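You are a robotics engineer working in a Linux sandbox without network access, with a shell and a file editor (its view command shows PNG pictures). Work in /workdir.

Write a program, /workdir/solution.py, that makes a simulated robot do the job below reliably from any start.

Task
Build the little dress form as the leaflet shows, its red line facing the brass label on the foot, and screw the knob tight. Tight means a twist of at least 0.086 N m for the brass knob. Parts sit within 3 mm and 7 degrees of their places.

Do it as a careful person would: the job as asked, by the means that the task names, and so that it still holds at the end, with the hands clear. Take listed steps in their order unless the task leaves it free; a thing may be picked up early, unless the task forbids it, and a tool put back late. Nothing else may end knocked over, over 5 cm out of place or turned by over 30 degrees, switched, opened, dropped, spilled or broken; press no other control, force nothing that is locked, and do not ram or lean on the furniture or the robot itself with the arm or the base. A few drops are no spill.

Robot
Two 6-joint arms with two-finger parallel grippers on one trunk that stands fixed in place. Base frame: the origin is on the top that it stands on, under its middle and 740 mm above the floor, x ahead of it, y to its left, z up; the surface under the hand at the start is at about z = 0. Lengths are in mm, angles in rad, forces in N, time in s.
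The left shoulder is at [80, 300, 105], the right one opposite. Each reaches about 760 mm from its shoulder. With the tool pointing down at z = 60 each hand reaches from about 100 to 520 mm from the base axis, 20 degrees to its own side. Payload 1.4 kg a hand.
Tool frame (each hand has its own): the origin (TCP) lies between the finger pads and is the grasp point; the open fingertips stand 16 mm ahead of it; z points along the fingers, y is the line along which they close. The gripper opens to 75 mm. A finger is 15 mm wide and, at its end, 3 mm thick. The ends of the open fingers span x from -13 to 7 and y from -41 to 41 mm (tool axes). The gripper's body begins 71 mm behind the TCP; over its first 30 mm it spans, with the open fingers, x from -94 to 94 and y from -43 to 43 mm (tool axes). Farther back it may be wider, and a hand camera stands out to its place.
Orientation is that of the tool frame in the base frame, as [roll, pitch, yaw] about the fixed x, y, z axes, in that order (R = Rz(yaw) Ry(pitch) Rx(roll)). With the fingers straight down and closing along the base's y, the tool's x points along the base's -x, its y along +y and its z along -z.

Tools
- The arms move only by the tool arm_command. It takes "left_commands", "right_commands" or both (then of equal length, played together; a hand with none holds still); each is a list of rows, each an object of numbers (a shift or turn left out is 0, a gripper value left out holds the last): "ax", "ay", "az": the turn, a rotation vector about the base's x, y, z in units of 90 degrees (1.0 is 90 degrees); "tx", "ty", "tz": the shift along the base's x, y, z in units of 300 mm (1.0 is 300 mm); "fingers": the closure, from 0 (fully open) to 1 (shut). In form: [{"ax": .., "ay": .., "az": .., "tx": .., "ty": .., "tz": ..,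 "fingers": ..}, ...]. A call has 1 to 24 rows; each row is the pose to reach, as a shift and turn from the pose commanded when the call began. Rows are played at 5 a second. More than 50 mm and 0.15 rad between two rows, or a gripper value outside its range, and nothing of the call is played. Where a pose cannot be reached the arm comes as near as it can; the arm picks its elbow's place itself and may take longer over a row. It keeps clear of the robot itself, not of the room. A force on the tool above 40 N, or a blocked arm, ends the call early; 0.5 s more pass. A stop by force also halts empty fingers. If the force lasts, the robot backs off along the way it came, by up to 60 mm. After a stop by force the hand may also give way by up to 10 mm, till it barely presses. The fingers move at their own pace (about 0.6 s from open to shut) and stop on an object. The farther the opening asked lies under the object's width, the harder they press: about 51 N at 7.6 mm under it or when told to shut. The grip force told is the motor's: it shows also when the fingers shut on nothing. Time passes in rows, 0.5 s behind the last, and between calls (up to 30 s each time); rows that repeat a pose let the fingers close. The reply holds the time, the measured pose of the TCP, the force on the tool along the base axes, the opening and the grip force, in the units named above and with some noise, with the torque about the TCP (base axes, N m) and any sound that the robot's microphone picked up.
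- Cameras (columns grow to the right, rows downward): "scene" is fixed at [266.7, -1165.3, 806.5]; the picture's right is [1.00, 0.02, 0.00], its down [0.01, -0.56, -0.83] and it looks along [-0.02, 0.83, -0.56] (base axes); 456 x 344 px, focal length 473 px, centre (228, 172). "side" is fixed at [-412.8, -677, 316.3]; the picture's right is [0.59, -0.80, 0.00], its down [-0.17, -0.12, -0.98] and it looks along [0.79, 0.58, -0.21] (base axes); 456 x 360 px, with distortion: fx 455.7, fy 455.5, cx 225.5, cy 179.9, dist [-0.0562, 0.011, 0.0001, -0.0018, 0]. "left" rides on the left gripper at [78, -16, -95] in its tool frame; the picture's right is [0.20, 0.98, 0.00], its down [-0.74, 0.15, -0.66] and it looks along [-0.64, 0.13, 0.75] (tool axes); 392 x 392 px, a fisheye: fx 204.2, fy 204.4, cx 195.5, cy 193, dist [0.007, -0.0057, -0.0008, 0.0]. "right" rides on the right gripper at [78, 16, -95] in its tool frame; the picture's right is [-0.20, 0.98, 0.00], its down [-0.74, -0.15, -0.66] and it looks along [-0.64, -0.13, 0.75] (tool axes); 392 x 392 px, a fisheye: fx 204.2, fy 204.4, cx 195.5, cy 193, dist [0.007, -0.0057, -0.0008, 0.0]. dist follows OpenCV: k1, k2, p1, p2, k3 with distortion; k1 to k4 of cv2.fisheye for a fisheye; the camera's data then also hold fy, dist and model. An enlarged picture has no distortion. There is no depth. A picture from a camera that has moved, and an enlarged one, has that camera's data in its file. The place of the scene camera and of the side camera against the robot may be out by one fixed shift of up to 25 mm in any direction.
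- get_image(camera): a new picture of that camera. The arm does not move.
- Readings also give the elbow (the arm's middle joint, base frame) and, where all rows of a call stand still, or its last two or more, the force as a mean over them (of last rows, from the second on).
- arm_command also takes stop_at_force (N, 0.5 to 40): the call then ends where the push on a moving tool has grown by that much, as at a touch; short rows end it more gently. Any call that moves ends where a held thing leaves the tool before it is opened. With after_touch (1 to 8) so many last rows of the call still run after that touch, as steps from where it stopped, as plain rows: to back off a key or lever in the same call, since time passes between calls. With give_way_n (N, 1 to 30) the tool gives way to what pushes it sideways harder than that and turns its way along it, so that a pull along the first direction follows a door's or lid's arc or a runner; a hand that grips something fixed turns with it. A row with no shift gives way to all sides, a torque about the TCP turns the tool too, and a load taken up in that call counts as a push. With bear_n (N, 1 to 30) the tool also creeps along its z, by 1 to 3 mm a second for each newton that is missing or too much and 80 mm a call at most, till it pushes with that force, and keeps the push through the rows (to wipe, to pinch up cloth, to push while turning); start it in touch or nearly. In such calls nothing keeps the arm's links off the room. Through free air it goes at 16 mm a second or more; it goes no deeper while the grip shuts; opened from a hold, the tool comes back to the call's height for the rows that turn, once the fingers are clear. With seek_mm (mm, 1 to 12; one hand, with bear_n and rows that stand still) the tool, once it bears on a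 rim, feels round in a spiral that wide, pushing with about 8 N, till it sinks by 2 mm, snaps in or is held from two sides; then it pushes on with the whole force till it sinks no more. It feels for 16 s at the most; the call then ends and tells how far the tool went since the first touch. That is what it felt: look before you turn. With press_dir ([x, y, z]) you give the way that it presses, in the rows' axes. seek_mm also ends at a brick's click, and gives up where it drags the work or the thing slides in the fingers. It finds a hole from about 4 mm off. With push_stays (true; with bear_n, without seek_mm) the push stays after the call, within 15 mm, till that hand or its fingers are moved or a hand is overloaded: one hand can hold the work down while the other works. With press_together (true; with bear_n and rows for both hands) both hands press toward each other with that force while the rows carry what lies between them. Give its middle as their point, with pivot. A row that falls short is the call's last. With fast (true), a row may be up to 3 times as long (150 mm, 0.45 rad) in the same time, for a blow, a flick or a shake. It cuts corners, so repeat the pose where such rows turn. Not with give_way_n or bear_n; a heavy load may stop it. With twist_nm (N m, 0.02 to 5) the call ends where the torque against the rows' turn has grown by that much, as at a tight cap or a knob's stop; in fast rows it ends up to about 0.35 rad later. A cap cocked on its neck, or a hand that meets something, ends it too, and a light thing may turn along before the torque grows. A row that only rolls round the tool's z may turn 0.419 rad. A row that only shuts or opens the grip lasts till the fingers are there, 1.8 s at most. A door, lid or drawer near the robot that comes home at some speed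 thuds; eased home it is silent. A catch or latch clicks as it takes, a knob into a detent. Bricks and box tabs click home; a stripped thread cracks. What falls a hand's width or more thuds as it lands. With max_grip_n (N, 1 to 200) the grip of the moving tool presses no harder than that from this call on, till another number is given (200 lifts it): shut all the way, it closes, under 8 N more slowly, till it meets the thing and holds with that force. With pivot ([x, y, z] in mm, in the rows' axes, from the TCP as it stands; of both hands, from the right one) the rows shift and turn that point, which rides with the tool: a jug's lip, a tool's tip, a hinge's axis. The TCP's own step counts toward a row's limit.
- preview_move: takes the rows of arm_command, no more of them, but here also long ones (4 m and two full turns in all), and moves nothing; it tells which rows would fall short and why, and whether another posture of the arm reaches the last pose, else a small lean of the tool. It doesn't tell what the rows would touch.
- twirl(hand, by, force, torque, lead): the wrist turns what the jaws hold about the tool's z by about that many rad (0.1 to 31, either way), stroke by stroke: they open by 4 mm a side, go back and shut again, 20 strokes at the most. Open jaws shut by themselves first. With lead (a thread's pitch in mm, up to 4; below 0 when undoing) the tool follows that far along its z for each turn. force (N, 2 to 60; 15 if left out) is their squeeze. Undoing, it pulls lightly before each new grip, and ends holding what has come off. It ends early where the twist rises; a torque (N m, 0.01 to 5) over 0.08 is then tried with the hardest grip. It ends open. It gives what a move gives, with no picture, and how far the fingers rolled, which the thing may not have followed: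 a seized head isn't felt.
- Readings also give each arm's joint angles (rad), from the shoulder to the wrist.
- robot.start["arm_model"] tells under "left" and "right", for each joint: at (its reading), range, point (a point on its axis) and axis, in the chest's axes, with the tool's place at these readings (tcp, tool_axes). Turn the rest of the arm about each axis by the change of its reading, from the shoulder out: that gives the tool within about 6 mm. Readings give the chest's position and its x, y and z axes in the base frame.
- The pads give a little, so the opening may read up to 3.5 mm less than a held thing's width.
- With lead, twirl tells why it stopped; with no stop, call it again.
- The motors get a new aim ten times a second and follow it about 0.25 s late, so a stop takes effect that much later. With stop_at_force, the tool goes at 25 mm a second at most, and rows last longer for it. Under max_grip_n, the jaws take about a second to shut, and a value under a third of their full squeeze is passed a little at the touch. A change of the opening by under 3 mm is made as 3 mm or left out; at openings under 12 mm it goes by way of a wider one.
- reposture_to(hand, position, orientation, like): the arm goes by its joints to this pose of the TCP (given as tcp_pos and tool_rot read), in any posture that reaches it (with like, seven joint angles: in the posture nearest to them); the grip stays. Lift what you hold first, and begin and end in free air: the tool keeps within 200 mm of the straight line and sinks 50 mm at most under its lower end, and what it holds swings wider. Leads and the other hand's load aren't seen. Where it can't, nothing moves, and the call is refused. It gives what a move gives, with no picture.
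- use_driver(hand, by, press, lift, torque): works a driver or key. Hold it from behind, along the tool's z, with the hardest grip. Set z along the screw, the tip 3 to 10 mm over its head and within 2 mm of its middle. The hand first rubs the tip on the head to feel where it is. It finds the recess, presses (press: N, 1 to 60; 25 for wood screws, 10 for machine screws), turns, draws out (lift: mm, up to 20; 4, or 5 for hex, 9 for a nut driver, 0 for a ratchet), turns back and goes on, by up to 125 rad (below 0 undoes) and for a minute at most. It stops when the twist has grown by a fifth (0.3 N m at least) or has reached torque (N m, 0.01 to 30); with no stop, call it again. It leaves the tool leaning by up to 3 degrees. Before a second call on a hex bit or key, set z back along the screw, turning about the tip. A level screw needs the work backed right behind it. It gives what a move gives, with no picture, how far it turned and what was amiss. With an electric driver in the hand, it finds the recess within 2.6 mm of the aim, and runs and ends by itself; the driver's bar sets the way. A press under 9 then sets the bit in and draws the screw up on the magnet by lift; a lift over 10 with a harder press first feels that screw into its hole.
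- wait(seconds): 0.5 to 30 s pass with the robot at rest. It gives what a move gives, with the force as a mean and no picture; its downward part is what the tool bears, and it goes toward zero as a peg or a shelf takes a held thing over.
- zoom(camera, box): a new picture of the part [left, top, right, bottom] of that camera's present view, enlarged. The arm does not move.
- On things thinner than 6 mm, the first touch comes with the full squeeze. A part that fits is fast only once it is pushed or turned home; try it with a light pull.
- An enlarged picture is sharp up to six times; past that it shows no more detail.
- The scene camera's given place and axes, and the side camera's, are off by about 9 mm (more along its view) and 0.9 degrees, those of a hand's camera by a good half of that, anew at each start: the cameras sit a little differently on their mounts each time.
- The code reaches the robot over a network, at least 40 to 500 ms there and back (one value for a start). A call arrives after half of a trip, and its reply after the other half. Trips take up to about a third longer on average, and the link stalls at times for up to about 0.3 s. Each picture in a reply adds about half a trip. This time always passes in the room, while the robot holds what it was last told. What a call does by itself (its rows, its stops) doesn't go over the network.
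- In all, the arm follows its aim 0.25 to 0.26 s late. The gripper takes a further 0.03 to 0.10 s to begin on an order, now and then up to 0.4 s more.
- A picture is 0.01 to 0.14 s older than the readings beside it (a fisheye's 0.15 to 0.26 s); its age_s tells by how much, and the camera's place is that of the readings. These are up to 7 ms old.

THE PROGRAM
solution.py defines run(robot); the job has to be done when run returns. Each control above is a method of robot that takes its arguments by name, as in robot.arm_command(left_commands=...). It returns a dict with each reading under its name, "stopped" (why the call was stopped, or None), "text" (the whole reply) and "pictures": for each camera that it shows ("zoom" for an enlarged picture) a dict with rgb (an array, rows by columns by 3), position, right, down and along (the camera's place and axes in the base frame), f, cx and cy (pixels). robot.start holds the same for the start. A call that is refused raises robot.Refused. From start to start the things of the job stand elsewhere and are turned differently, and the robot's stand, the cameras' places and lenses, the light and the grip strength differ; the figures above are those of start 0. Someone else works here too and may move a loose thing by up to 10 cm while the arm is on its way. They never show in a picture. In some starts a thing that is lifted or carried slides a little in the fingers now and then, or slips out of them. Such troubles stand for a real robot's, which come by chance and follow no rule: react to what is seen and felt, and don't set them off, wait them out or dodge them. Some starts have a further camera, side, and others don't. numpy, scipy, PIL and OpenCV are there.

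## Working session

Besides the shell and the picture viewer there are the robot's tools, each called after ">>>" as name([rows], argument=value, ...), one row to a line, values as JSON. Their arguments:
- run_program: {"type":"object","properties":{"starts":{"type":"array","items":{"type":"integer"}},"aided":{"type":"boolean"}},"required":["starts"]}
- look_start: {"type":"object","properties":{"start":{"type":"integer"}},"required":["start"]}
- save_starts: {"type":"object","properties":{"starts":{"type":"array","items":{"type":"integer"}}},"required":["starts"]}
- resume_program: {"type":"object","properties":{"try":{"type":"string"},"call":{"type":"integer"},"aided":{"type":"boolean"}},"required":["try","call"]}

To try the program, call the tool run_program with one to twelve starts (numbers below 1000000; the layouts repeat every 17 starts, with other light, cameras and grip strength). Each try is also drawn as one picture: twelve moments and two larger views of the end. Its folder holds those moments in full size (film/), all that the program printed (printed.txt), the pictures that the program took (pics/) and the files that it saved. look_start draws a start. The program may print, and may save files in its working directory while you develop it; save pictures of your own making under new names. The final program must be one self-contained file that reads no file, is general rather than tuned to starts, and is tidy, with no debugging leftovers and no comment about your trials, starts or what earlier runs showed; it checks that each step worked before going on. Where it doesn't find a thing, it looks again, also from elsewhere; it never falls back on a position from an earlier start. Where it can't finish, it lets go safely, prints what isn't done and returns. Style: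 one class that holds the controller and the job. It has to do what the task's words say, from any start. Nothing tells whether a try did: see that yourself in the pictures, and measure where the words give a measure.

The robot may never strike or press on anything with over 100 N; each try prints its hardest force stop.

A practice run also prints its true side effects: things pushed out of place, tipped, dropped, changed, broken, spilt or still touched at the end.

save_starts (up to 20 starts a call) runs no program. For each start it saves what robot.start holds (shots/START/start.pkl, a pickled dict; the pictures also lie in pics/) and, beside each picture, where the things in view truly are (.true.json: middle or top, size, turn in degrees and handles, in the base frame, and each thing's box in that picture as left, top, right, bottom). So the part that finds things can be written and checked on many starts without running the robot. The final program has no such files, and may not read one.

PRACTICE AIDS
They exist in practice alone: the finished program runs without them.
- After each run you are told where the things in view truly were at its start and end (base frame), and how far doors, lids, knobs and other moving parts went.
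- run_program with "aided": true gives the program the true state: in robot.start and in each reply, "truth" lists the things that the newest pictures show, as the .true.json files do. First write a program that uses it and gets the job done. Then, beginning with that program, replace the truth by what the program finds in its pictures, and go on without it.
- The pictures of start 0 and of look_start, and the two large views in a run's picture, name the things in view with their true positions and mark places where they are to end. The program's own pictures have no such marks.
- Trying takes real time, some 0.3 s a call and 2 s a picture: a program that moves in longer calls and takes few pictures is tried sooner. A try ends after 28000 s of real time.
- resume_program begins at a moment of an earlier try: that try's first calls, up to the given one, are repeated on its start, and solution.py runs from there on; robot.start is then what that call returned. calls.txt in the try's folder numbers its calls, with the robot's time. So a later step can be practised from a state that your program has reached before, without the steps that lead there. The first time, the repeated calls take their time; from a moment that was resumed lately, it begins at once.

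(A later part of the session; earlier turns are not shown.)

```bash
cd /workdir && cat src/a_*.py src/b_*.py src/c_*.py
```

```text
"""Builds the little dress form on its iron foot and screws the brass knob tight.

The hand cameras match shape models of the parts to their pictures.  One Kalman filter holds the
poses of all parts together with the errors of both arms, so every look also calibrates the arm.
Lengths are in mm, angles in rad, and poses are 4 x 4 matrices.  A part's own frame has its origin
in the middle of its underside, z up, x along its length, and its front toward -y.
"""
from types import SimpleNamespace as Record

import cv2
import numpy as np
from scipy.spatial import ConvexHull
from scipy.spatial.transform import Rotation

DEG = np.pi / 180
DOWN = np.array([0, 0, -1])

# ---------------------------------------------------------------- the robot

SIDES = {'left': 1, 'right': -1}
JOINT_ZERO = np.array([0, 0, 90, 90, 90, 0]) * DEG
JOINT_LOW = np.array([-2.583, -1.536, 0.035, -1.536, 0.035, -2.059])
JOINT_HIGH = np.array([3.019, 2.059, 3.054, 1.536, 3.107, 2.059])
JOINT_POINTS = np.array([[60, 300, 64], [80, 300, 105], [80, 300, 369], [325, 300, 429], [325, 300, 355],
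                         [325, 300, 319.7]])
JOINT_AXES = np.array([[0, 0, -1], [0, 1, 0], [0, 1, 0], [0, 1, 0], [1, 0, 0], [0, 0, 1]])
TOOL_POINT = np.array([281, 300, 188.7])
JOINT_LAG = np.array([7.5, 18, 11, 10, 9.5, 9.5]) * 1e-3  # how far friction keeps a joint behind its aim
JOINT_PLAY = np.array([3, 0.5, 0, 0, 1, 1]) * 1e-3  # how far a link stays behind its motor
CAMERA_MOUNT = {'left': (78, -16, -94.8, -0.5997, -0.4879, 1.3036),
                'right': (78, 16, -94.8, -0.5154, -0.6325, 1.6898)}
# Balls (x, y, z, radius) that fill the left arm's links in their zero posture, the hand and a finger.
LINK_BALLS = [[(60, 300, 35, 46), (70, 300, 100, 46)], [(80, 300, z, 36) for z in (155, 205, 255, 310, 369)],
              [(105, 300, 405, 38)] + [(x, 300, 429, 35) for x in (150, 195, 240, 285)],
              [(325, 300, 429, 40), (350, 300, 390, 40), (365, 300, 355, 38)], [(325, 300, 345, 36)]]
HAND_BALLS = ([(85, -18, -106, 21), (5, -4, -114, 12), (30, -9, -112, 12), (55, -13, -110, 12), (-44, 0, -108, 34),
               (-44, 0, -140, 34), (-80, 0, -98, 24)] + [(x, y, -74, 18) for x in (-80, -45, -10) for y in (-30, 0, 30)])
FINGER_BALLS = [(2, 2, 13.5, 3.5), (-4, 2, 13.5, 3.5), (0, 4, 3, 5.5), (-12, 4, 2, 5.5), (-1, 7, -12, 8),
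                (-22, 7, -10, 8), (-3, 10, -30, 11), (-22, 10, -28, 11), (-42, 10, -30, 11), (-7, 14, -52, 15),
                (-35, 14, -52, 15), (-62, 14, -52, 15), (-85, 14, -56, 15)]
BODY_BALLS = np.array([(70, y, 100, 56) for y in (-300, 300)] + [(64, y, 21, 48) for y in (-375, -300, -225, 225, 300, 375)]
                      + [(26 - 0.39 * z, 0, z, 38) for z in range(0, 600, 40)] + [(-20, 0, 20, 60)])
PARKED = np.array([-0.75, -0.45, 1.35, 0.95, 1.57, 0])
FISHEYE_RIM = 222
OPEN_GAP = 75.0

# What is estimated of each arm: where it lies in the filter's state, its expected value and its spread.
OFFSETS, STAND, SAG, MOUNT, WOBBLE = slice(0, 6), slice(6, 12), slice(12, 15), slice(15, 21), slice(21, 27)
ARM_MEAN = np.r_[0, 0.008, [0] * 8, -0.019, 0, 1.7e-5, 2.3e-5, 4.5e-5, [0] * 12]
ARM_SPREAD = np.r_[0.008, 0.008, 0.01, 0.055, 0.04, 0.04, 25, 12, 12, 0.003, 0.005, 0.001, [1.5e-5] * 3,
                   3, 3.5, 6, [0.006] * 3, [0.55] * 3, [0.002] * 3]

# ---------------------------------------------------------------- the parts

# Colours as (brightness, red - blue, green - others) in log units against the table's colour:
# the mean, then the lower triangle of the root of the covariance.
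PAINTS = {
    'table': (0.15, 0.01, 0.00, 0.204, 0.002, 0.052, 0.000, 0.000, 0.025),
    'cream': (-0.02, 0.45, 0.05, 0.310, 0.010, 0.071, 0.003, 0.005, 0.027),
    'wood': (-0.14, 0.70, 0.05, 0.333, -0.004, 0.085, 0.007, 0.015, 0.034),
    'brown': (-0.64, 0.55, -0.04, 0.350, 0.034, 0.163, 0.005, 0.005, 0.028),
    'yellow': (0.01, 1.12, 0.31, 0.269, -0.142, 0.254, -0.068, 0.105, 0.036),
    'green': (-0.32, 0.10, 0.38, 0.269, 0.043, 0.079, -0.085, -0.067, 0.072),
    'blue': (-0.34, -0.46, -0.11, 0.255, 0.114, 0.164, 0.001, 0.004, 0.027),
    'purple': (-0.27, -0.02, -0.38, 0.265, 0.046, 0.076, 0.065, 0.061, 0.072),
    'red': (-0.75, 1.07, -0.38, 0.313, -0.051, 0.202, 0.036, -0.097, 0.066),
    'black': (-0.69, 0.22, -0.01, 0.441, 0.025, 0.074, 0.005, 0.004, 0.028),
    'brass': (-0.55, 1.09, 0.26, 0.301, -0.060, 0.304, -0.029, 0.083, 0.051),
    'steel': (-0.32, 0.17, 0.00, 0.532, 0.000, 0.111, 0.001, 0.001, 0.027),
    'label': (-0.06, 1.18, 0.28, 0.202, -0.032, 0.119, -0.009, 0.037, 0.031),
    'hole': (-1.43, 0.84, -0.09, 0.548, -0.085, 0.187, 0.026, 0.007, 0.174),
    'felt': (-0.43, 0.59, -0.25, 0.418, -0.029, 0.194, 0.039, -0.104, 0.043),
    'iron': (-0.66, 0.14, -0.01, 0.273, 0.033, 0.101, 0.000, 0.000, 0.026),
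}
PAINT = {name: number for number, name in enumerate(PAINTS)}
PAINT_MEAN = np.array([p[:3] for p in PAINTS.values()], np.float32)
PAINT_WHITEN = np.linalg.inv([[[p[3], 0, 0], [p[4], p[5], 0], p[6:]] for p in PAINTS.values()]).astype(np.float32)
OPPONENT = np.array([[1 / 3, 1 / 3, 1 / 3], [1, 0, -1], [-0.5, 1, -0.5]], np.float32)

# Outlines at several heights: (z, half length, half depth, y of the middle), or (z, radius).
SECTIONS = {
    'seat': ('blue', [(0, 40.1, 27.1, 1), (10, 41.95, 28.65, 1.5), (20.1, 42.75, 29.2, 1.9), (26, 42.85, 29.3, 1.95)]),
    'hip': ('green', [(0, 42.7, 29.15, 2), (11, 41.5, 28.6, 1.75), (22.1, 38.85, 27.2, 1.25), (28, 37.3, 26.3, 1)]),
    'waist': ('black', [(0, 37.15, 26.1, 1), (10, 33.7, 24.25, 0.55), (20.1, 30.5, 22.2, 0.2), (26, 29.7, 21.7, 0)]),
    'midriff': ('yellow', [(0, 29.4, 21.45, 0), (10, 30.2, 22.25, -0.4), (20.1, 32.1, 24.05, -0.7), (26, 33, 25.1, -1)]),
    'bust': ('purple', [(0, 33.15, 25.05, -1), (12, 35.6, 28.25, -2.45), (24.1, 38, 29.1, -2.8), (30, 38.75, 27.85, -2)]),
}
SHOULDER = [(0, 38.6, 27.6, -2), (9, 41.4, 25.35, -0.25), (17, 43.2, 22.35, 0.9), (23, 39, 19.7, 0.8),
            (28, 28.7, 17.2, 0.5), (31, 17.1, 15.8, 0)]
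ORDER = ['foot', 'ring', 'sleeve', 'plate', 'seat', 'hip', 'waist', 'midriff', 'bust', 'shoulder', 'neck', 'disc',
         'knob']
HEIGHT = dict(zip(ORDER, [20, 18, 36, 13, 26, 28, 26, 26, 30, 31, 18, 10, 28]))

SHAPE_SPREAD = np.array([0.04, 0.04, 0.04, 0.002, 0.002, 0.002])  # what the models' own errors add to a fit
FINGER = [(-62, 46, 13, -40), (-20, 23, 8, -17), (0, 13, 4, -7), (16, 6, 1.5, -1)]  # z, half width and thickness, x
ROUND = ('ring', 'sleeve', 'neck', 'disc', 'knob')
KEYED = ORDER[3:10]
PEG = {name: 'foot' if i < 3 else below if i < 9 else 'shoulder' for i, (below, name) in enumerate(zip(ORDER, ORDER[1:]))}
PEG_TIP = {'foot': 83, 'shoulder': 70.5, **{name: HEIGHT[name] + 9.05 for name in ORDER[3:9]}}
# How a part is gripped by its sides: the height and the y of the pads' middle, and the width there.
GRIP = {'ring': (12.5, 0, 54), 'sleeve': (25, 0, 32), 'plate': (11.5, 0, 54), 'seat': (15, 1.9, 58.6),
        'hip': (13, 1.9, 58), 'waist': (12.5, 0.9, 51.5), 'midriff': (16, -1, 50), 'bust': (16, -2.7, 58.2),
        'shoulder': (12, -1.5, 54), 'neck': (12, 0, 29), 'disc': (11, 0, 31), 'knob': (10.5, 0, 21.6)}
# What marks a part from above: its paint, at which height, the radius within it and the radius beyond it.
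MARKS = {'foot': ('iron', 18, 48, 70), 'ring': ('felt', 14, 22, 35), 'sleeve': ('brown', 22, 13, 30),
         'plate': ('brown', 12, 26, 47), 'seat': ('blue', 26, 27, 55), 'hip': ('green', 28, 25, 55),
         'waist': ('black', 26, 21, 50), 'midriff': ('yellow', 26, 24, 46), 'bust': ('purple', 30, 27, 54),
         'shoulder': ('cream', 18, 23, 52), 'neck': ('cream', 11, 12, 23), 'disc': ('brown', 7, 13, 22),
         'knob': ('brass', 11, 8, 21)}
CELL = 3
CELLS = np.stack(np.meshgrid(np.arange(-30, 780, CELL), np.arange(-750, 750, CELL), indexing='ij'), -1)
# The left hand's poses for looking over the table: x, y, and the yaw and tilt in degrees.
SURVEY = [(380, 340, 15, 30), (260, 290, 45, 30), (260, 390, 75, 30), (300, 340, 75, 40), (300, 140, 30, 20),
          (140, 40, -45, 30), (340, 40, -90, 40), (260, 290, -60, 30)]
HOVER = 40  # how far above a part the hand stops to look at it
ARRIVAL = np.array([26, 21, 16, 12])  # how far above its peg's tip a carried part stops, if the arm reaches that high
ENTERED = 4.2  # how far a part sinks below its peg's tip only if it is on it; the arm yields by less
FELT_GAP = 48.4  # the felt ring would be squashed by a firm grip
KNOB_GAP = 40  # how far the jaws open between two strokes round the knob
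TWIST = 0.1  # N m beyond the joints' friction that end a stroke: over tight, and too little to turn the foot
IN_JAWS = np.array([1.2, 1.2, 1.2, 0.03, 0.03, 0.03])  # how far a part may shift as the jaws close on it
ON_STACK = np.array([2, 2, 0.3, 0.012, 0.012, 0.05])  # how far a push may shift a part within the stack's play

# ---------------------------------------------------------------- poses and kinematics

def unit(v):
    return v / (np.linalg.norm(v, axis=-1, keepdims=True) + 1e-12)


def skew(v):
    return np.cross(np.eye(3), v[..., None, :])


def pose(step):
    """The pose for (..., 6) values: a shift and a rotation vector."""
    step = np.asarray(step, float)
    angle = np.linalg.norm(step[..., 3:], axis=-1)[..., None, None]
    k = skew(unit(step[..., 3:]))
    result = np.zeros(step.shape[:-1] + (4, 4))
    result[..., :3, :3] = np.eye(3) + np.sin(angle) * k + (1 - np.cos(angle)) * k @ k
    result[..., :3, 3] = step[..., :3]
    result[..., 3, 3] = 1
    return result


def step_of(frame):
    """The reverse of pose()."""
    turn = Rotation.from_matrix(frame[..., :3, :3].reshape(-1, 3, 3)).as_rotvec()
    return np.concatenate([frame[..., :3, 3], turn.reshape(frame.shape[:-2] + (3,))], -1)


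def at(x=0.0, y=0.0, z=0.0, roll=0.0, pitch=0.0, yaw=0.0):
    """A pose from a shift and a rotation vector, whose parts may be arrays."""
    return pose(np.stack(np.broadcast_arrays(x, y, z, roll, pitch, yaw), -1))


inverse = np.linalg.inv


def carry(frame, points):
    return points @ np.swapaxes(frame[..., :3, :3], -1, -2) + frame[..., None, :3, 3]


def adjoint(frame):
    rot = frame[:3, :3]
    return np.block([[rot, skew(frame[:3, 3]) @ rot], [np.zeros((3, 3)), rot]])


def yaw_of(frame):
    return np.arctan2(frame[..., 1, 0], frame[..., 0, 0])


def tilt_of(frame):
    return np.arccos(np.clip(frame[..., 2, 2], -1, 1))


def wrapped(angle):
    return (angle + np.pi) % (2 * np.pi) - np.pi


def pointing(yaw, tilt):
    """The tool with its jaws level, pointing down and tilted toward the direction yaw."""
    return at(yaw=yaw) @ at(pitch=np.pi - tilt)


def link_frames(hand, angles):
    """How each of the six links is moved from its zero posture, and lastly the tool's pose."""
    side = SIDES[hand]
    points, axes = JOINT_POINTS * [1, side, 1], JOINT_AXES * [side, 1, side]
    turns = (angles - JOINT_ZERO)[..., None] * axes
    frames = pose(np.concatenate([points + 0 * turns, turns], -1)) @ at(*-points.T)
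    for i in range(1, 6):
        frames[..., i, :, :] = frames[..., i - 1, :, :] @ frames[..., i, :, :]
    return np.concatenate([frames, frames[..., 5:, :, :] @ at(*TOOL_POINT * [1, side, 1], pitch=np.pi)], -3)


def tool_at(hand, angles):
    return link_frames(hand, angles)[..., 6, :, :]


def angles_for(hand, tool):
    """Joint angles for tool poses; nan where the arm is too short."""
    side = SIDES[hand]
    rot = tool[..., :3, :3] * [-1, 1, -1]
    wrist = tool[..., :3, 3] + rot @ [44, 0, 166.3] - [60, 300 * side, 105]
    bearing = np.arctan2(wrist[..., 1], wrist[..., 0])
    rot = at(yaw=-bearing)[..., :3, :3] @ rot
    pitch = np.arctan2(rot[..., 0, 2], rot[..., 2, 2])
    out = np.hypot(wrist[..., 0], wrist[..., 1]) - 20 + 74 * np.sin(pitch)
    up = wrist[..., 2] + 74 * np.cos(pitch)
    upper, fore = 264, np.hypot(245, 60)
    cosine = (out ** 2 + up ** 2 - upper ** 2 - fore ** 2) / (2 * upper * fore)
    bend = np.arccos(np.where(abs(cosine) < 1, cosine, np.nan))
    shoulder = np.arctan2(out, up) - np.arctan2(fore * np.sin(bend), upper + fore * np.cos(bend))
    elbow = bend + np.arctan2(60, 245)
    return np.stack([-side * bearing, shoulder, elbow, wrapped(pitch + np.pi - shoulder - elbow),
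                     np.pi / 2 - side * np.arcsin(np.clip(rot[..., 1, 2], -1, 1)),
                     side * np.arctan2(rot[..., 1, 0], rot[..., 1, 1])], -1)


def room_in_joints(angles):
    """How far the joints are from their ends, and the elbow from being stretched."""
    room = np.minimum(angles - JOINT_LOW, JOINT_HIGH - angles).min(-1)
    return np.nan_to_num(np.minimum(room, 0.3 * (angles[..., 2] - 0.3)), nan=-9)


def bent_by(errors, angles):
    """What offsets and gravity add to the joint angles."""
    pitch = np.cumsum(angles[..., 1:4], -1)
    reach = np.stack([264 * np.sin(pitch[..., 0]), 252 * np.sin(pitch[..., 1] - 0.24), 130 * np.sin(pitch[..., 2])], -1)
    sag = errors[..., SAG] * np.cumsum(reach[..., ::-1], -1)[..., ::-1]
    return errors[..., OFFSETS] + sag @ np.eye(6)[1:4]


def stand_of(hand, errors):
    foot = at(*JOINT_POINTS[0] * [1, SIDES[hand], 1])
    return foot @ pose(errors[..., STAND]) @ inverse(foot)


def true_tool(hand, angles, errors):
    return stand_of(hand, errors) @ tool_at(hand, angles + bent_by(errors, angles)) @ pose(errors[..., WOBBLE])


def true_mount(hand, errors):
    return pose(CAMERA_MOUNT[hand]) @ pose(errors[..., MOUNT])


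def arm_balls(hand, angles, gap, load=()):
    """The balls that fill an arm and its load: their middles and radii, from the base outward."""
    mirror = [1, SIDES[hand], 1, 1]
    finger = np.array(FINGER_BALLS) + [0, gap / 2, 0, 0]
    groups = [np.array(balls) * mirror for balls in LINK_BALLS]
    groups.append(np.vstack([np.array(HAND_BALLS) * mirror, finger, finger * [1, -1, 1, 1], *load]))
    frames = link_frames(hand, angles)
    return (np.concatenate([carry(frames[..., i, :, :], balls[:, :3]) for i, balls in zip((0, 1, 2, 3, 4, 6), groups)], -2),
            np.concatenate(groups)[:, 3])


def ball_gaps(first, first_radii, second, second_radii):
    """The least distance between two sets of balls."""
    square = ((first ** 2).sum(-1)[..., None] + (second ** 2).sum(-1)[..., None, :]
              - 2 * first @ np.swapaxes(second, -1, -2))
    return (np.sqrt(square.clip(0)) - first_radii[:, None] - second_radii).min((-2, -1))



def runs_of(flags):
    """The first index of each run of true flags, and the one after its last."""
    return np.flatnonzero(np.diff(np.r_[0, flags, 0])).reshape(-1, 2)


def on_table(frame, shift, turn):
    """The spread, in its own axes, of a part that may be shifted and turned on the table."""
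    up = np.abs(frame[2, :3])
    return np.r_[0.05 + shift * np.sqrt(1 - up.clip(max=1) ** 2), 0.001 + turn * up]

# ---------------------------------------------------------------- shape models

def oval(power=2.0, count=40):
    """Unit outline of a superellipse; its last and first points lie either side of the front."""
    t = (np.arange(count) + 0.5) * 2 * np.pi / count - np.pi / 2
    c = np.c_[np.cos(t), np.sin(t)]
    return c / ((np.abs(c) ** power).sum(1) ** (1 / power))[:, None]


def oblong(bevel_x=1e-3, bevel_y=1e-3):
    """Unit outline of a rectangle with cut corners."""
    x, y = 1 - bevel_x, 1 - bevel_y
    return np.array([[x, -1], [1, -y], [1, y], [x, 1], [-x, 1], [-1, y], [-1, -y], [-x, -1]])


def loft(rings, paints, outline, creases=(), stripe=None):
    """A nearly convex solid through the rings, with one paint for each band from bottom to top."""
    rings = np.array([list(r) + [r[1], 0, 0][len(r) - 2:] for r in rings], float)
    ends = rings[[0, -1]] * [1, 1e-3, 1e-3, 1, 1]
    z, a, b, y, x = np.vstack([ends[0], rings, ends[1]]).T[:, :, None]
    grid = np.stack([x + a * outline[:, 0], y + b * outline[:, 1], z + 0 * outline[:, 0]], -1)
    rows, count = grid.shape[:2]
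    paints = [paints] * (rows - 1) if isinstance(paints, str) else paints
    paint = np.repeat([[PAINT[p]] for p in paints], count, axis=1)
    if stripe:
        grid[1:stripe + 1, [0, -1], 0] = 2, -2
        paint[1:stripe, -1] = PAINT['red']
    after = np.roll(grid, -1, 1)
    normals = np.cross(after[:-1] - grid[1:], after[1:] - grid[:-1]).reshape(-1, 3)
    index = np.arange(rows * count).reshape(rows, count)
    around = np.stack([index[1:-1], np.roll(index, -1, 1)[1:-1], index[:-2], index[1:-1]], -1).reshape(-1, 4)
    upward = np.stack([index[:-1], index[1:], np.roll(index, 1, 1)[:-1], index[:-1]], -1).reshape(-1, 4)
    edges = np.vstack([around, upward])
    points, paint = grid.reshape(-1, 3), paint.ravel()
    marked = paint[edges[:, 2]] != paint[edges[:, 3]]
    marked[:len(around)] |= np.isin(around[:, 0] // count - 1, creases)
    planes = ConvexHull(points).equations
    middle = (points.min(0) + points.max(0)) / 2
    return Record(points=points, normals=unit(normals), areas=np.linalg.norm(normals, axis=1) / 2, paints=paint,
                  centres=((grid[:-1] + grid[1:] + after[:-1] + after[1:]) / 4).reshape(-1, 3),
                  ends=edges[:, :2], faces=edges[:, 2:], marked=marked, middle=middle,
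                  half=points.max(0) - middle,
                  planes=planes[np.unique(np.round(planes * [12, 12, 12, 1]), axis=0, return_index=True)[1]],
                  radius=np.linalg.norm(points - middle, axis=1).max())


def part_shapes():
    """The solids that make up each part."""
    def tenon(z):
        return loft([(z, 10.95, 5.95), (z + 8.5, 10.95, 5.95), (z + 9.05, 10.35, 5.35)], 'wood', oblong(0.06, 0.1))

    def bored(hole, rings, paint, crease=True):
        return loft([(0, hole)] + rings + [(rings[-1][0], hole)], ['hole'] + [paint] * (len(rings) + 1) + ['hole'],
                    oval(2, 32), [len(rings)] if crease else [])

    shapes = {name: [loft(rings, [paint, 'cream', 'cream', paint, paint], oval(2.39), stripe=4), tenon(rings[-1][0])]
              for name, (paint, rings) in SECTIONS.items()}
    shapes['foot'] = [loft([(0.3, 59.7), (15.5, 59.7), (16.4, 58.7), (19.5, 54.3)], 'iron', oval(2, 64)),
                      loft([(19.5, 4.82), (82.4, 4.82), (83, 4.2)], 'steel', oblong(0.1, 0.1)),
                      loft([(20.5, 22.4, 5.83, -41.65), (20.6, 22.4, 5.83, -41.65)], 'label', oblong())]
    shapes['ring'] = [bored(7.3, [(0, 24), (3.8, 26.85), (12.4, 27), (18, 23.1)], 'felt')]
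    shapes['sleeve'] = [loft([(0, 15.95), (4.9, 15.95), (8, 13.55)], 'brown', oval(2, 32)),
                        loft([(8, 13.55), (14, 15.9), (19, 16), (24, 15.4), (28, 13.55)], 'brown', oval(2, 32)),
                        loft([(28, 13.55), (30.9, 15.95), (36, 16), (36, 7.35)], ['brown'] * 4 + ['hole'],
                             oval(2, 32), [2])]
    shapes['plate'] = [loft([(0, 39.95, 26.95), (13, 39.95, 26.95)], 'brown', oval(2.39), [1]), tenon(13)]
    shapes['shoulder'] = [loft(SHOULDER, 'cream', oval(2.38), stripe=6),
                          loft([(31, 2.76), (69.9, 2.76), (70.5, 2.16)], 'steel', oval(2, 12))]
    shapes['stud'] = shapes['shoulder'][1:]
    shapes['neck'] = [bored(3.3, [(0, 14.85), (6, 13.8), (12, 13.2), (18, 13.1)], 'cream')]
    shapes['disc'] = [bored(3.25, [(0, 15.15), (8.5, 15.5), (9.9, 14.4)], 'brown', False)]
    shapes['knob'] = [loft([(0, 3.15), (0, 10.8), (15.5, 10.8), (16.8, 9.5)], ['hole'] + ['brass'] * 4, oval(2, 24)),
                      loft([(16.8, 2.9), (20.3, 7.1), (23, 7.2), (28, 2)], 'brass', oval(2, 16))]
    return shapes


def resting_poses(name):
    """Poses about a spot on the table from which to start fitting a part."""
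    turns = at(yaw=np.arange(0, 360 if name in ('foot', 'knob') else 180, 30) * DEG)
    if name == 'knob':
        return [*turns @ at(z=GRIP[name][2] / 2, pitch=90 * DEG) @ at(z=-12), np.eye(4)]
    return turns[:1] if name in ROUND else turns


def opening(width):
    """How far the jaws open to take something of that width."""
    return np.minimum(OPEN_GAP, width + 22)


def distance_to(solid, points):
    """Roughly how far points (in its own frame) are from a solid."""
    offset, radius = np.abs(points - solid.middle), solid.half[:2].min()
    aside = np.linalg.norm((offset[..., :2] - solid.half[:2] + radius).clip(0), axis=-1) - radius
    above = offset[..., 2] - solid.half[2]
    return np.hypot(aside.clip(0), above.clip(0)) + np.maximum(aside, above).clip(max=0)


def filling(solid):
    """Balls that fill a solid."""
    lines = [np.linspace(-h, h, int(h / 9) + 1 + (h > 2)) for h in (solid.half - 8).clip(0)]
    points = solid.middle + np.stack(np.meshgrid(*lines), -1).reshape(-1, 3)
    return np.c_[points, np.full(len(points), 9)]


def hides(solid, eye, points, grow=-0.35):
    """Which of the points lie behind the solid, seen from the eye (all in its own frame)."""
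    ray = points - eye
    t = np.clip(ray @ (solid.middle - eye) / (ray * ray).sum(1), 0, 1)
    near = np.linalg.norm(eye + t[:, None] * ray - solid.middle, axis=1) < solid.radius + max(grow, 0)
    hidden = np.zeros(len(points), bool)
    if near.any():
        slope = ray[near] @ solid.planes[:, :3].T
        cut = (grow - solid.planes[:, 3] - solid.planes[:, :3] @ eye) / np.where(slope == 0, 1e-9, slope)
        hidden[near] = np.where(slope < 0, cut, 0).max(1) < np.where(slope >= 0, cut, 1).min(1).clip(max=1)
    return hidden


def edge_samples(solid, eye, spacing):
    """Points on the outline and the marked lines as seen from the eye, about `spacing` rad apart."""
    facing = (solid.normals * unit(eye - solid.centres)).sum(1)[solid.faces]
    rim = (facing[:, 0] > 0) != (facing[:, 1] > 0)
    chosen = np.flatnonzero(rim | (solid.marked & (facing.min(1) > 0.12)))
    a, b = solid.points[solid.ends[chosen, 0]], solid.points[solid.ends[chosen, 1]]
    run = np.r_[0, np.cumsum(np.linalg.norm(unit(a - eye) - unit(b - eye), axis=1))]
    stops = np.arange(spacing / 2, run[-1], spacing)
    k = np.searchsorted(run, stops) - 1
    share = ((stops - run[k]) / (run[k + 1] - run[k]))[:, None]
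    edge = chosen[k]
    faces = np.where((facing[edge, 0] > 0)[:, None], solid.faces[edge], solid.faces[edge, ::-1])
    along = unit(b - a)[k]
    across = solid.centres[faces[:, 1]] - solid.centres[faces[:, 0]]
    across -= along * (across * along).sum(1, keepdims=True)
    return dict(point=a[k] + share * (b - a)[k], along=along,
                outward=unit(np.where(rim[edge, None], solid.normals[faces].sum(1), across)),
                inner=solid.paints[faces[:, 0]], outer=np.where(rim[edge], -1, solid.paints[faces[:, 1]]))


# ---------------------------------------------------------------- pictures

def log_colour(rgb):
    return np.log(cv2.GaussianBlur(rgb.astype(np.float32), (0, 0), 0.6) + 8) @ OPPONENT.T


def as_picture(data, table):
    """A hand camera's picture with its lens, its colours against the table's, and how blown out they are."""
    blown = ((data['rgb'].max(-1) - 232.0) / 18).clip(0, 1)
    return Record(rgb=data['rgb'], colour=np.dstack([log_colour(data['rgb']) - table, blown]).astype(np.float32),
                  focal=np.array([data['f'], data.get('fy', data['f'])]),
                  centre=np.array([data['cx'], data['cy']]) - 0.5, size=np.array(data['rgb'].shape[1::-1]),
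                  lens=[*data['dist'][::-1], 1] if data.get('model') == 'fisheye' else None)


def project(picture, points):
    """Pixels of points given in the camera's frame."""
    if picture.lens is None:
        return points[..., :2] / np.maximum(points[..., 2:], 1) * picture.focal + picture.centre
    r = np.linalg.norm(points[..., :2], axis=-1, keepdims=True) + 1e-9
    t = np.arctan2(r, points[..., 2:])
    return points[..., :2] * t * np.polyval(picture.lens, t * t) / r * picture.focal + picture.centre


def rays(picture, pixels):
    xy = (pixels - picture.centre) / picture.focal
    if picture.lens is None:
        return unit(np.c_[xy, np.ones(len(xy))])
    r = t = np.linalg.norm(xy, axis=1) + 1e-9
    for _ in range(4):
        t = r / np.polyval(picture.lens, t * t)
    return np.c_[xy * (np.sin(t) / r)[:, None], np.cos(t)]


def shows(picture, pixels, border=3):
    inside = ((pixels > border) & (pixels < picture.size - 1 - border)).all(-1)
    if picture.lens is not None:
        inside &= np.linalg.norm(pixels - picture.centre, axis=-1) < FISHEYE_RIM - border
    return inside


def sample(image, pixels):
    flat = pixels.reshape(len(pixels), -1, 2).astype(np.float32)
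    found = cv2.remap(image, flat, None, cv2.INTER_LINEAR, borderMode=cv2.BORDER_REPLICATE)
    return found.reshape(pixels.shape[:-1] + image.shape[2:])


def from_above(picture, camera, layers, height):
    """The layers of a picture, drawn on the table's cells as if all they show were at that height."""
    pixels = project(picture, carry(inverse(camera), np.dstack([CELLS, np.full(CELLS.shape[:2], height)])))
    return np.moveaxis(sample(layers, pixels) * shows(picture, pixels)[..., None], -1, 0).astype(np.float32)


def ring_mean(cells, inner, outer):
    steps = np.arange(-(outer // CELL), outer // CELL + 1) * CELL
    radius = np.hypot(*np.meshgrid(steps, steps))
    ring = (radius >= inner) & (radius <= outer)
    return cv2.filter2D(cells, -1, ring / ring.sum())


def misfit(colour, paint):
    """Squared distance of (n, m, 3) colours from one paint, or from n paints."""
    off = colour[..., :3] - PAINT_MEAN[paint][..., None, :]
    off[..., 0] = np.maximum(off[..., 0], 0.35 * off[..., 0] - 0.4)  # shadows may be deep
    off[..., 1:] *= 1 - colour[..., 3:] * (off[..., 1:2] < 0)  # glare bleaches a warm tint
    return ((off @ np.swapaxes(PAINT_WHITEN[paint], -1, -2)) ** 2).sum(-1)


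def likeness(colour, paint, limit=9):
    return 1 / (1 + (misfit(colour, paint) / limit) ** 3)


def find_edges(picture, edges, reach):
    """The likeliest edges along each normal: their offsets in pixels and their scores."""
    gap = 3 if picture.lens is None else 2
    steps = np.arange(-reach - gap - 1, reach + gap + 2)
    side = edges.normal[:, None, ::-1] * [1, -1]
    line = edges.pixel[:, None] + steps[:, None] * edges.normal[:, None]
    colour = sum(sample(picture.colour, line + s * side) for s in (-1.2, 0, 1.2)) / 3
    first = likeness(colour, edges.inner)
    second = np.where((edges.outer < 0)[:, None], 1 - 0.7 * first, likeness(colour, edges.outer))
    light = np.exp(colour[..., :1] * 0.5)
    tone = np.concatenate([light * 2, colour[..., 1:3] * light * [1.2, 1.6]], -1)
    slope = np.linalg.norm(tone[:, 2:] - tone[:, :-2], axis=-1)[:, gap - 1:1 - gap]
    left, mid, right = slope[:, :-2], slope[:, 1:-1], slope[:, 2:]
    score = (mid > left) * (mid >= right) * mid ** 2 / (mid ** 2 + 0.08 ** 2) * (mid > 0.03)
    score *= first[:, 1:-2 * gap - 1] * second[:, 2 * gap + 1:-1] * shows(picture, line[:, gap + 1:-gap - 1], gap + 1)
    offset = steps[gap + 1:-gap - 1] + 0.5 * (left - right) / np.minimum(left - 2 * mid + right, -1e-6)
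    best = np.argsort(-score, axis=1)[:, :4]
    return np.take_along_axis(offset, best, 1), np.take_along_axis(score, best, 1)
```

```bash
cd /workdir && cat src/d_*.py
```

```text
def hand_shapes():
    """The finger on the tool's +y side with its pad at y = 0, and the gripper's body."""
    return (loft([(z, a, b, b, x) for z, a, b, x in FINGER], 'black', oblong()),
            loft([(-200, 50, 40, 0, -44), (-62, 50, 46, 0, -44)], 'black', oblong()))


class Unfinished(Exception):
    """The job cannot go on; the message tells why."""


def require(condition, trouble):
    if not condition:
        raise Unfinished(trouble)


class DressForm:
    """Holds the robot's controller and does the job with it."""

    def __init__(self, robot):
        self.robot = robot
        self.reading = robot.start
        self.shapes = part_shapes()
        self.finger, self.palm = hand_shapes()
        self.random = np.random.default_rng(0)
        self.poses = {}  # in the base frame, or in the tool's frame while held
        self.holder = {}
        self.rested = {}  # where each part lay before it was last picked up
        self.hints = {}  # where to seek a lost part first
        self.built = ['foot']
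        self.cards = [(440, -900, 900)]  # (x of the front edge, lowest y, highest y) of what stands at the far side
        self.wall = 600  # y of the wall on the left
        self.slots = {name: slice(54 + 6 * i, 60 + 6 * i) for i, name in enumerate(ORDER)}
        self.cov = np.zeros((54 + 6 * len(ORDER),) * 2)
        self.arms = {}
        for i, hand in enumerate(SIDES):
            angles = self.read_angles(hand) - JOINT_PLAY
            self.arms[hand] = Record(errors=ARM_MEAN.copy(), slot=slice(27 * i, 27 * i + 27), angles=angles,
                                     goal=angles, aim=angles, heading=np.ones(6), table=None,
                                     lag=np.outer([-1, 1], JOINT_LAG + JOINT_PLAY))
            self.cov[self.arms[hand].slot, self.arms[hand].slot] = np.diag(ARM_SPREAD ** 2)
            # The readings are zeroed in the home posture: there the fingertips are where they are read.
            tool, jacobian = self.tool(hand)
            miss = (tool_at(hand, angles) - tool)[:3, 3] @ tool[:3, :3]
            self.update(jacobian[:3], np.eye(3), miss)

    # ------------------------------------------------------------ the belief

    def tool(self, hand, camera=False):
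        """Where a tool (or its camera) truly is, and how that depends on the filter's state."""
        arm = self.arms[hand]
        nudges = ARM_SPREAD * 1e-3
        errors = arm.errors + np.vstack([0 * nudges, np.diag(nudges)])
        frames = true_tool(hand, arm.angles, errors)
        if camera:
            frames = frames @ true_mount(hand, errors)
        jacobian = np.zeros((6, len(self.cov)))
        jacobian[:, arm.slot] = step_of(inverse(frames[0]) @ frames[1:]).T / nudges
        return frames[0], jacobian

    def part(self, name):
        """Where a part is in the base frame, and how that depends on the filter's state."""
        own = np.eye(len(self.cov))[self.slots[name]]
        if name not in self.holder:
            return self.poses[name], own
        tool, jacobian = self.tool(self.holder[name])
        return tool @ self.poses[name], own + adjoint(inverse(self.poses[name])) @ jacobian

    def update(self, jacobian, information, pull):
        """A Kalman step for a measurement in information form."""
        cross = self.cov @ jacobian.T
        gain = cross @ inverse(np.eye(len(pull)) + information @ jacobian @ cross)
        change = gain @ pull
        self.cov -= gain @ information @ cross.T
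        self.cov = (self.cov + self.cov.T) / 2
        for arm in self.arms.values():
            arm.errors += change[arm.slot]
        for name in self.poses:
            self.poses[name] = self.poses[name] @ pose(change[self.slots[name]])

    def believe(self, name, frame, spread, jacobian=None):
        """Sets a part's pose anew; with a jacobian it shares the errors of what it was derived from."""
        slot = self.slots[name]
        jacobian = np.zeros((6, len(self.cov))) if jacobian is None else jacobian
        rows = jacobian @ self.cov
        self.cov[slot], self.cov[:, slot] = rows, rows.T
        self.cov[slot, slot] = rows @ jacobian.T + np.diag(np.square(spread))
        self.poses[name] = frame

    def doubt(self, name, spread):
        self.cov[self.slots[name], self.slots[name]] += np.diag(np.square(spread))

    def angles_to(self, hand, tool):
        """The readings at which the tool truly has these poses."""
        errors = self.arms[hand].errors
        angles = angles_for(hand, inverse(stand_of(hand, errors)) @ tool @ inverse(pose(errors[WOBBLE])))
        return angles - bent_by(errors, angles - bent_by(errors, angles))

    # ------------------------------------------------------------ moving

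    def read_angles(self, hand):
        tool = at(*self.reading[hand + '_tcp_pos'])
        tool[:3, :3] = Rotation.from_euler('xyz', self.reading[hand + '_tool_rot']).as_matrix()
        joints = np.array(self.reading[hand + '_joint angles'])[[0, 1, 3, 4, 5, 6]]
        return joints + np.nan_to_num(angles_for(hand, tool) - joints).clip(-0.005, 0.005) / 2

    def gap(self, hand):
        return self.reading[hand + '_finger_gap']

    def take_reading(self, reply):
        self.reading = reply
        for hand, arm in self.arms.items():
            angles = self.read_angles(hand) - JOINT_PLAY * arm.heading
            moved = np.abs(angles - arm.angles).max()
            arm.angles = angles
            if moved > 0:
                keep = 0.8 * np.exp(-moved / 0.3)
                index = np.arange(len(self.cov))[arm.slot][WOBBLE]
                arm.errors[WOBBLE] *= keep
                self.cov[index] *= keep
                self.cov[:, index] *= keep
                self.cov[index, index] += (1 - keep ** 2) * ARM_SPREAD[WOBBLE] ** 2

    def send(self, hand, aims, fingers=None, **options):
        """Plays joint aims as rows, one each; returns whether they all were reached."""
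        arm = self.arms[hand]
        for first in range(0, len(aims), 21):
            start, frames = tool_at(hand, arm.aim), tool_at(hand, np.array(aims[first:first + 21]))
            steps = np.c_[(frames - start)[:, :3, 3] / 300, step_of(frames @ inverse(start))[:, 3:] / (90 * DEG)]
            rows = [dict(zip(('tx', 'ty', 'tz', 'ax', 'ay', 'az'), step.tolist())) for step in steps]
            if fingers is not None:
                for row in rows:
                    row['fingers'] = float(fingers)
            self.take_reading(self.robot.arm_command(**{hand + '_commands': rows}, **options))
            arm.aim = aims[first + len(rows) - 1]
            if self.reading['stopped'] or 'out of reach' in self.reading['text']:
                self.regain(hand)
                return False
        return True

    def regain(self, hand):
        """Makes the arm's command known again, as it is lost when a call ends early."""
        arm = self.arms[hand]
        arm.aim = arm.goal = arm.angles.clip(JOINT_LOW + 0.01, JOINT_HIGH - 0.01)
        tool = tool_at(hand, arm.aim)
        try:
            self.take_reading(self.robot.reposture_to(
                hand=hand, position=tool[:3, 3].tolist(), like=np.insert(arm.aim, 2, 0).tolist(),
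                orientation=Rotation.from_matrix(tool[:3, :3]).as_euler('xyz').tolist()))
        except self.robot.Refused:
            pass

    def follow(self, hand, path, pace=40.0, rest=1, learn=0.6, **options):
        """Moves through joint angles at `pace` mm a row, aiming ahead of each joint by its friction."""
        arm = self.arms[hand]
        begin, aims = arm.goal, [arm.aim]
        for goal in self.between(hand, [arm.goal, *path], pace)[1:]:
            arm.heading = np.where((arm.goal - goal) * arm.heading > 0.0015, -arm.heading, arm.heading)
            arm.goal = np.where((goal - arm.goal) * arm.heading > 0, goal, arm.goal)
            aim = arm.goal + np.where(arm.heading > 0, arm.lag[1], arm.lag[0])
            aims.append(aim.clip(JOINT_LOW + 0.005, JOINT_HIGH - 0.005))
        aims = self.between(hand, aims, 47)[1:]
        if not self.send(hand, aims + aims[-1:] * rest, **options):
            return False
        if learn:
            miss = (arm.goal - arm.angles).clip(-0.012, 0.012)
            shared = min(0.6, np.abs(arm.goal - begin).max() / 0.4)
            arm.lag += learn * miss * np.where(np.outer([-1, 1], arm.heading) > 0, 1, shared)
            middle, width = arm.lag.mean(0), np.ptp(arm.lag, axis=0).clip(JOINT_LAG, 4 * JOINT_LAG)
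            arm.lag = middle.clip(-0.03, 0.03) + np.outer([-0.5, 0.5], width)
            arm.goal = arm.goal - miss
        return True

    @staticmethod
    def between(hand, path, pace):
        """The path with enough joint angles put in for steps of at most `pace` mm."""
        dense = [path[0]]
        for a, b in zip(path, path[1:]):
            frames = tool_at(hand, np.linspace(a, b, 9))
            steps = step_of(inverse(frames[:-1]) @ frames[1:])
            length = 8 * np.linalg.norm(steps.reshape(-1, 2, 3) * [[1], [330]], axis=2).max()
            dense += list(np.linspace(a, b, int(length / pace) + 2)[1:])
        return dense

    def line_to(self, hand, tool):
        """Joint angles along the straight way from where the tool is meant to be to that pose."""
        start = true_tool(hand, self.arms[hand].goal, self.arms[hand].errors)
        step = step_of(inverse(start) @ tool)
        count = int(max(np.linalg.norm(step[:3]) / 15, np.linalg.norm(step[3:]) / 0.08)) + 1
        return self.angles_to(hand, start @ pose(np.linspace(0 * step, step, count + 1)[1:]))

    def press(self, hand, direction, rows, force):
        """Lets the tool creep straight on, about 3 mm a row, till it pushes with that force; returns how far it went."""
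        arm, start = self.arms[hand], self.tool(hand)[0]
        ends = tool_at(hand, self.angles_to(hand, at(*np.outer(direction, [0, 10])) @ start))[:, :3, 3]
        way = unit(ends[1] - ends[0])
        whole = self.send(hand, [arm.aim] * rows, bear_n=force, press_dir=way.tolist())
        went = (self.tool(hand)[0] - start)[:3, 3] @ direction
        if whole:
            arm.aim, arm.goal = angles_for(hand, at(*went * way) @ tool_at(hand, arm.aim)), arm.angles
        return went

    def set_jaws(self, hand, gap, force=200):
        rows = 3 if force > 100 else 7 if force > 8 else 14
        return self.send(hand, [self.arms[hand].aim] * rows, np.clip(1 - gap / OPEN_GAP, 0, 1), max_grip_n=force)

    # ------------------------------------------------------------ looking

    def picture(self, hand, points=None):
        """A picture from a hand's camera: all of its view, or enlarged around points in the base frame."""
        arm = self.arms[hand]
        if points is None:
            data = self.robot.get_image(camera=hand)['pictures'][hand]
        else:
            pixels = project(arm.lens, carry(inverse(self.tool(hand, True)[0]), points))
            low, high = pixels.min(0).clip(0, arm.lens.size), pixels.max(0).clip(0, arm.lens.size)
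            half = np.clip((high - low).max() / 2 + 5, 33, 130)
            middle = ((low + high) / 2).clip(half, arm.lens.size - half)
            data = self.robot.zoom(camera=hand, box=[*(middle - half).tolist(), *(middle + half).tolist()])
            data = data['pictures']['zoom']
        return as_picture(data, arm.table)

    def blockers(self, hand, skip=None):
        """The solids that may hide things from a camera, each with its pose in the camera's frame."""
        back = inverse(self.tool(hand, True)[0])
        found = [(self.finger, back @ self.tool(h)[0] @ at(y=side * self.gap(h) / 2) @ np.diag([1, side, 1, 1]), 1.2)
                 for h in SIDES for side in (1, -1)] + [(self.palm, back @ self.tool(h)[0], 1.2) for h in SIDES]
        for name in self.poses:
            if name != skip:
                frame = back @ self.part(name)[0]
                found += [(solid, frame, 0.3) for solid in self.shapes[name]]
        return [(solid, inverse(frame), grow) for solid, frame, grow in found]

    @staticmethod
    def unblocked(points, blockers):
        free = points[:, 2] > 15
        for solid, back, grow in blockers:
            free &= ~hides(solid, back[:3, 3], carry(back, points), grow)
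        return free

    def edges(self, name, frame, picture, blockers, count):
        """About `count` samples of a part's visible edges, for its pose in the camera's frame."""
        eye, solids = inverse(frame)[:3, 3], self.shapes[name]
        spacing = 9 * max(solid.radius for solid in solids) / np.linalg.norm(eye) / count
        for _ in range(2):
            found = []
            for solid in solids:
                samples = edge_samples(solid, eye, max(spacing, 1.5 / picture.focal[0]))
                free = np.ones(len(samples['point']), bool)
                for other in solids:
                    if other is not solid:
                        free &= ~hides(other, eye, samples['point'])
                found.append({key: value[free] for key, value in samples.items()})
            found = {key: np.concatenate([f[key] for f in found]) for key in found[0]}
            seen = carry(frame, found['point'])
            free = shows(picture, project(picture, seen), 5)
            free[free] = self.unblocked(seen[free], blockers)
            if not 2 < free.sum() < count / 2:
                break
            spacing *= max(0.2, free.sum() / count)
        if free.sum() < 12:
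            return None
        edges = Record(**{key: value[free] for key, value in found.items()}, share=free.mean())
        edges.pixel = project(picture, seen[free])
        slopes = np.stack([project(picture, seen[free] + 0.01 * axis) - edges.pixel for axis in frame[:3, :3].T], -1)
        normal = unit((slopes @ edges.along[..., None])[..., 0])[:, ::-1] * [1, -1]
        gradient = (normal[:, None] @ slopes)[:, 0] * 100
        sign = np.where((gradient * edges.outward).sum(1) < 0, -1, 1)[:, None]
        edges.normal = normal * sign
        edges.jacobian = np.c_[gradient, np.cross(edges.point, gradient)] * sign
        return edges

    def search(self, name, frame, cov, picture, blockers, tries=600):
        """The likeliest change of a part's pose by its colours alone, with its score from 0 to 1."""
        edges = self.edges(name, frame, picture, blockers, 70)
        if edges is None:
            return np.zeros(6), 0.0
        size = np.ptp(edges.pixel, axis=0).max()
        values, vectors = np.linalg.eigh(cov)
        root = vectors * np.sqrt(values.clip(0))
        mean, scatter = np.zeros(6), 1.3 * np.eye(6)
        for width in (0.09, 0.05, 0.03):
            draws = mean + self.random.normal(size=(tries, 6)) @ scatter
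            draws[0] = mean
            pixels = project(picture, carry(frame @ pose(draws @ root.T), edges.point)).swapaxes(0, 1)
            step = max(1.3, width * size) * edges.normal[:, None]
            inside, outside = sample(picture.colour, pixels - step), sample(picture.colour, pixels + step)
            beyond = np.where((edges.outer < 0)[:, None], 1 - likeness(outside, edges.inner),
                              likeness(outside, edges.outer))
            scores = (likeness(inside, edges.inner) * (0.3 + 0.7 * beyond)).mean(0)
            best = np.argsort(0.002 * (draws ** 2).sum(1) - scores)[:max(8, tries // 30)]
            mean = draws[best[0]]
            scatter = np.linalg.cholesky(np.cov(draws[best].T) * 0.7 + 1e-6 * np.eye(6)).T
        return root @ mean, scores[best[0]]

    def match(self, name, frame, cov, picture, blockers, change):
        """Fits a part's edges to a picture, starting from a change of its pose."""
        scale = 1.0 if picture.lens is None else 0.6
        for reach, blur in ((9, 3.5), (5, 1.8), (4, 1.1)):
            edges = self.edges(name, frame @ pose(change), picture, blockers, 260)
            if edges is None:
                return None
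            offsets, scores = find_edges(picture, edges, max(3, int(reach * scale)))
            blur, start, rows = max(0.8, blur * scale), change, np.arange(len(offsets))
            for _ in range(4):
                moved = edges.jacobian @ (change - start)
                weights = scores * np.exp(-0.5 * ((offsets - moved[:, None]) / blur) ** 2)
                best = weights.argmax(1)
                trust = weights[rows, best] / (weights.sum(1) + 0.08)
                weighted = edges.jacobian.T * trust / (2 * blur ** 2)
                information = weighted @ edges.jacobian
                pull = weighted @ (offsets[rows, best] + edges.jacobian @ start)
                change = cov @ np.linalg.solve(np.eye(6) + information @ cov, pull)
        return Record(change=change, information=information, pull=pull, edges=edges, trust=trust,
                      quality=(trust > 0.4).mean(), share=edges.share)

    def in_view(self, name, hand):
        """A part's pose in a camera's frame, and how that depends on the filter's state."""
        (camera, of_camera), (part, of_part) = self.tool(hand, True), self.part(name)
        frame = inverse(camera) @ part
        return frame, of_part - adjoint(inverse(frame)) @ of_camera

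    def leeway(self, name):
        """How far a part may have been shifted unnoticed."""
        if name in self.holder:
            return 4 * IN_JAWS
        return ON_STACK if name in self.built[1:] else on_table(self.poses[name], 4, 0.08)

    def measure(self, name, hand, picture, least=0.55, shape=None):
        """Measures a part, or a shape on it, in a picture.  True if it is there, False if not, None if it is hidden."""
        frame, jacobian = self.in_view(name, hand)
        cov, blockers, shape = jacobian @ self.cov @ jacobian.T, self.blockers(hand, name), shape or name
        edges = self.edges(shape, frame, picture, blockers, 70)
        if edges is None:
            return None
        unsure = np.sqrt(np.median(((edges.jacobian @ cov) * edges.jacobian).sum(1)))
        if shape == name and edges.share < (0.2 if unsure > 3 else 0.05):
            return None

        def best_fit(cov, searches):
            starts = [np.zeros(6)] + [self.search(shape, frame, cov, picture, blockers)[0] for _ in range(searches)]
            fits = [self.match(shape, frame, cov, picture, blockers, start) for start in starts]
            return max(filter(None, fits), key=lambda fit: fit.quality, default=Record(quality=0))

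        fit = best_fit(cov, int(unsure > 1.2))
        if fit.quality < 0.85 and edges.share > 0.15:
            shifted = best_fit(cov + np.diag(self.leeway(name) ** 2), 2)
            if shifted.quality > max(fit.quality + 0.13, least + 0.15):
                self.doubt(name, self.leeway(name))
                fit = shifted
        if fit.quality < least:
            return False if edges.share > 0.25 else None
        self.absorb(fit, jacobian)
        return True

    def absorb(self, fit, jacobian):
        soften = inverse(np.eye(6) + fit.information * SHAPE_SPREAD ** 2)
        self.update(jacobian, soften @ fit.information, soften @ fit.pull)

    def look_at(self, hand, names, points=None):
        """Measures parts in one enlarged picture, which shows these points or else the whole parts."""
        if points is None:
            points = np.vstack([self.corners(name) for name in names])
        picture = self.picture(hand, points)
        return [self.measure(name, hand, picture) for name in names]

    def corners(self, name, margin=4):
        points = np.vstack([solid.points for solid in self.shapes[name]])
        box = np.meshgrid(*zip(points.min(0) - margin, points.max(0) + margin))
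        return carry(self.part(name)[0], np.stack(box, -1).reshape(-1, 3))
```

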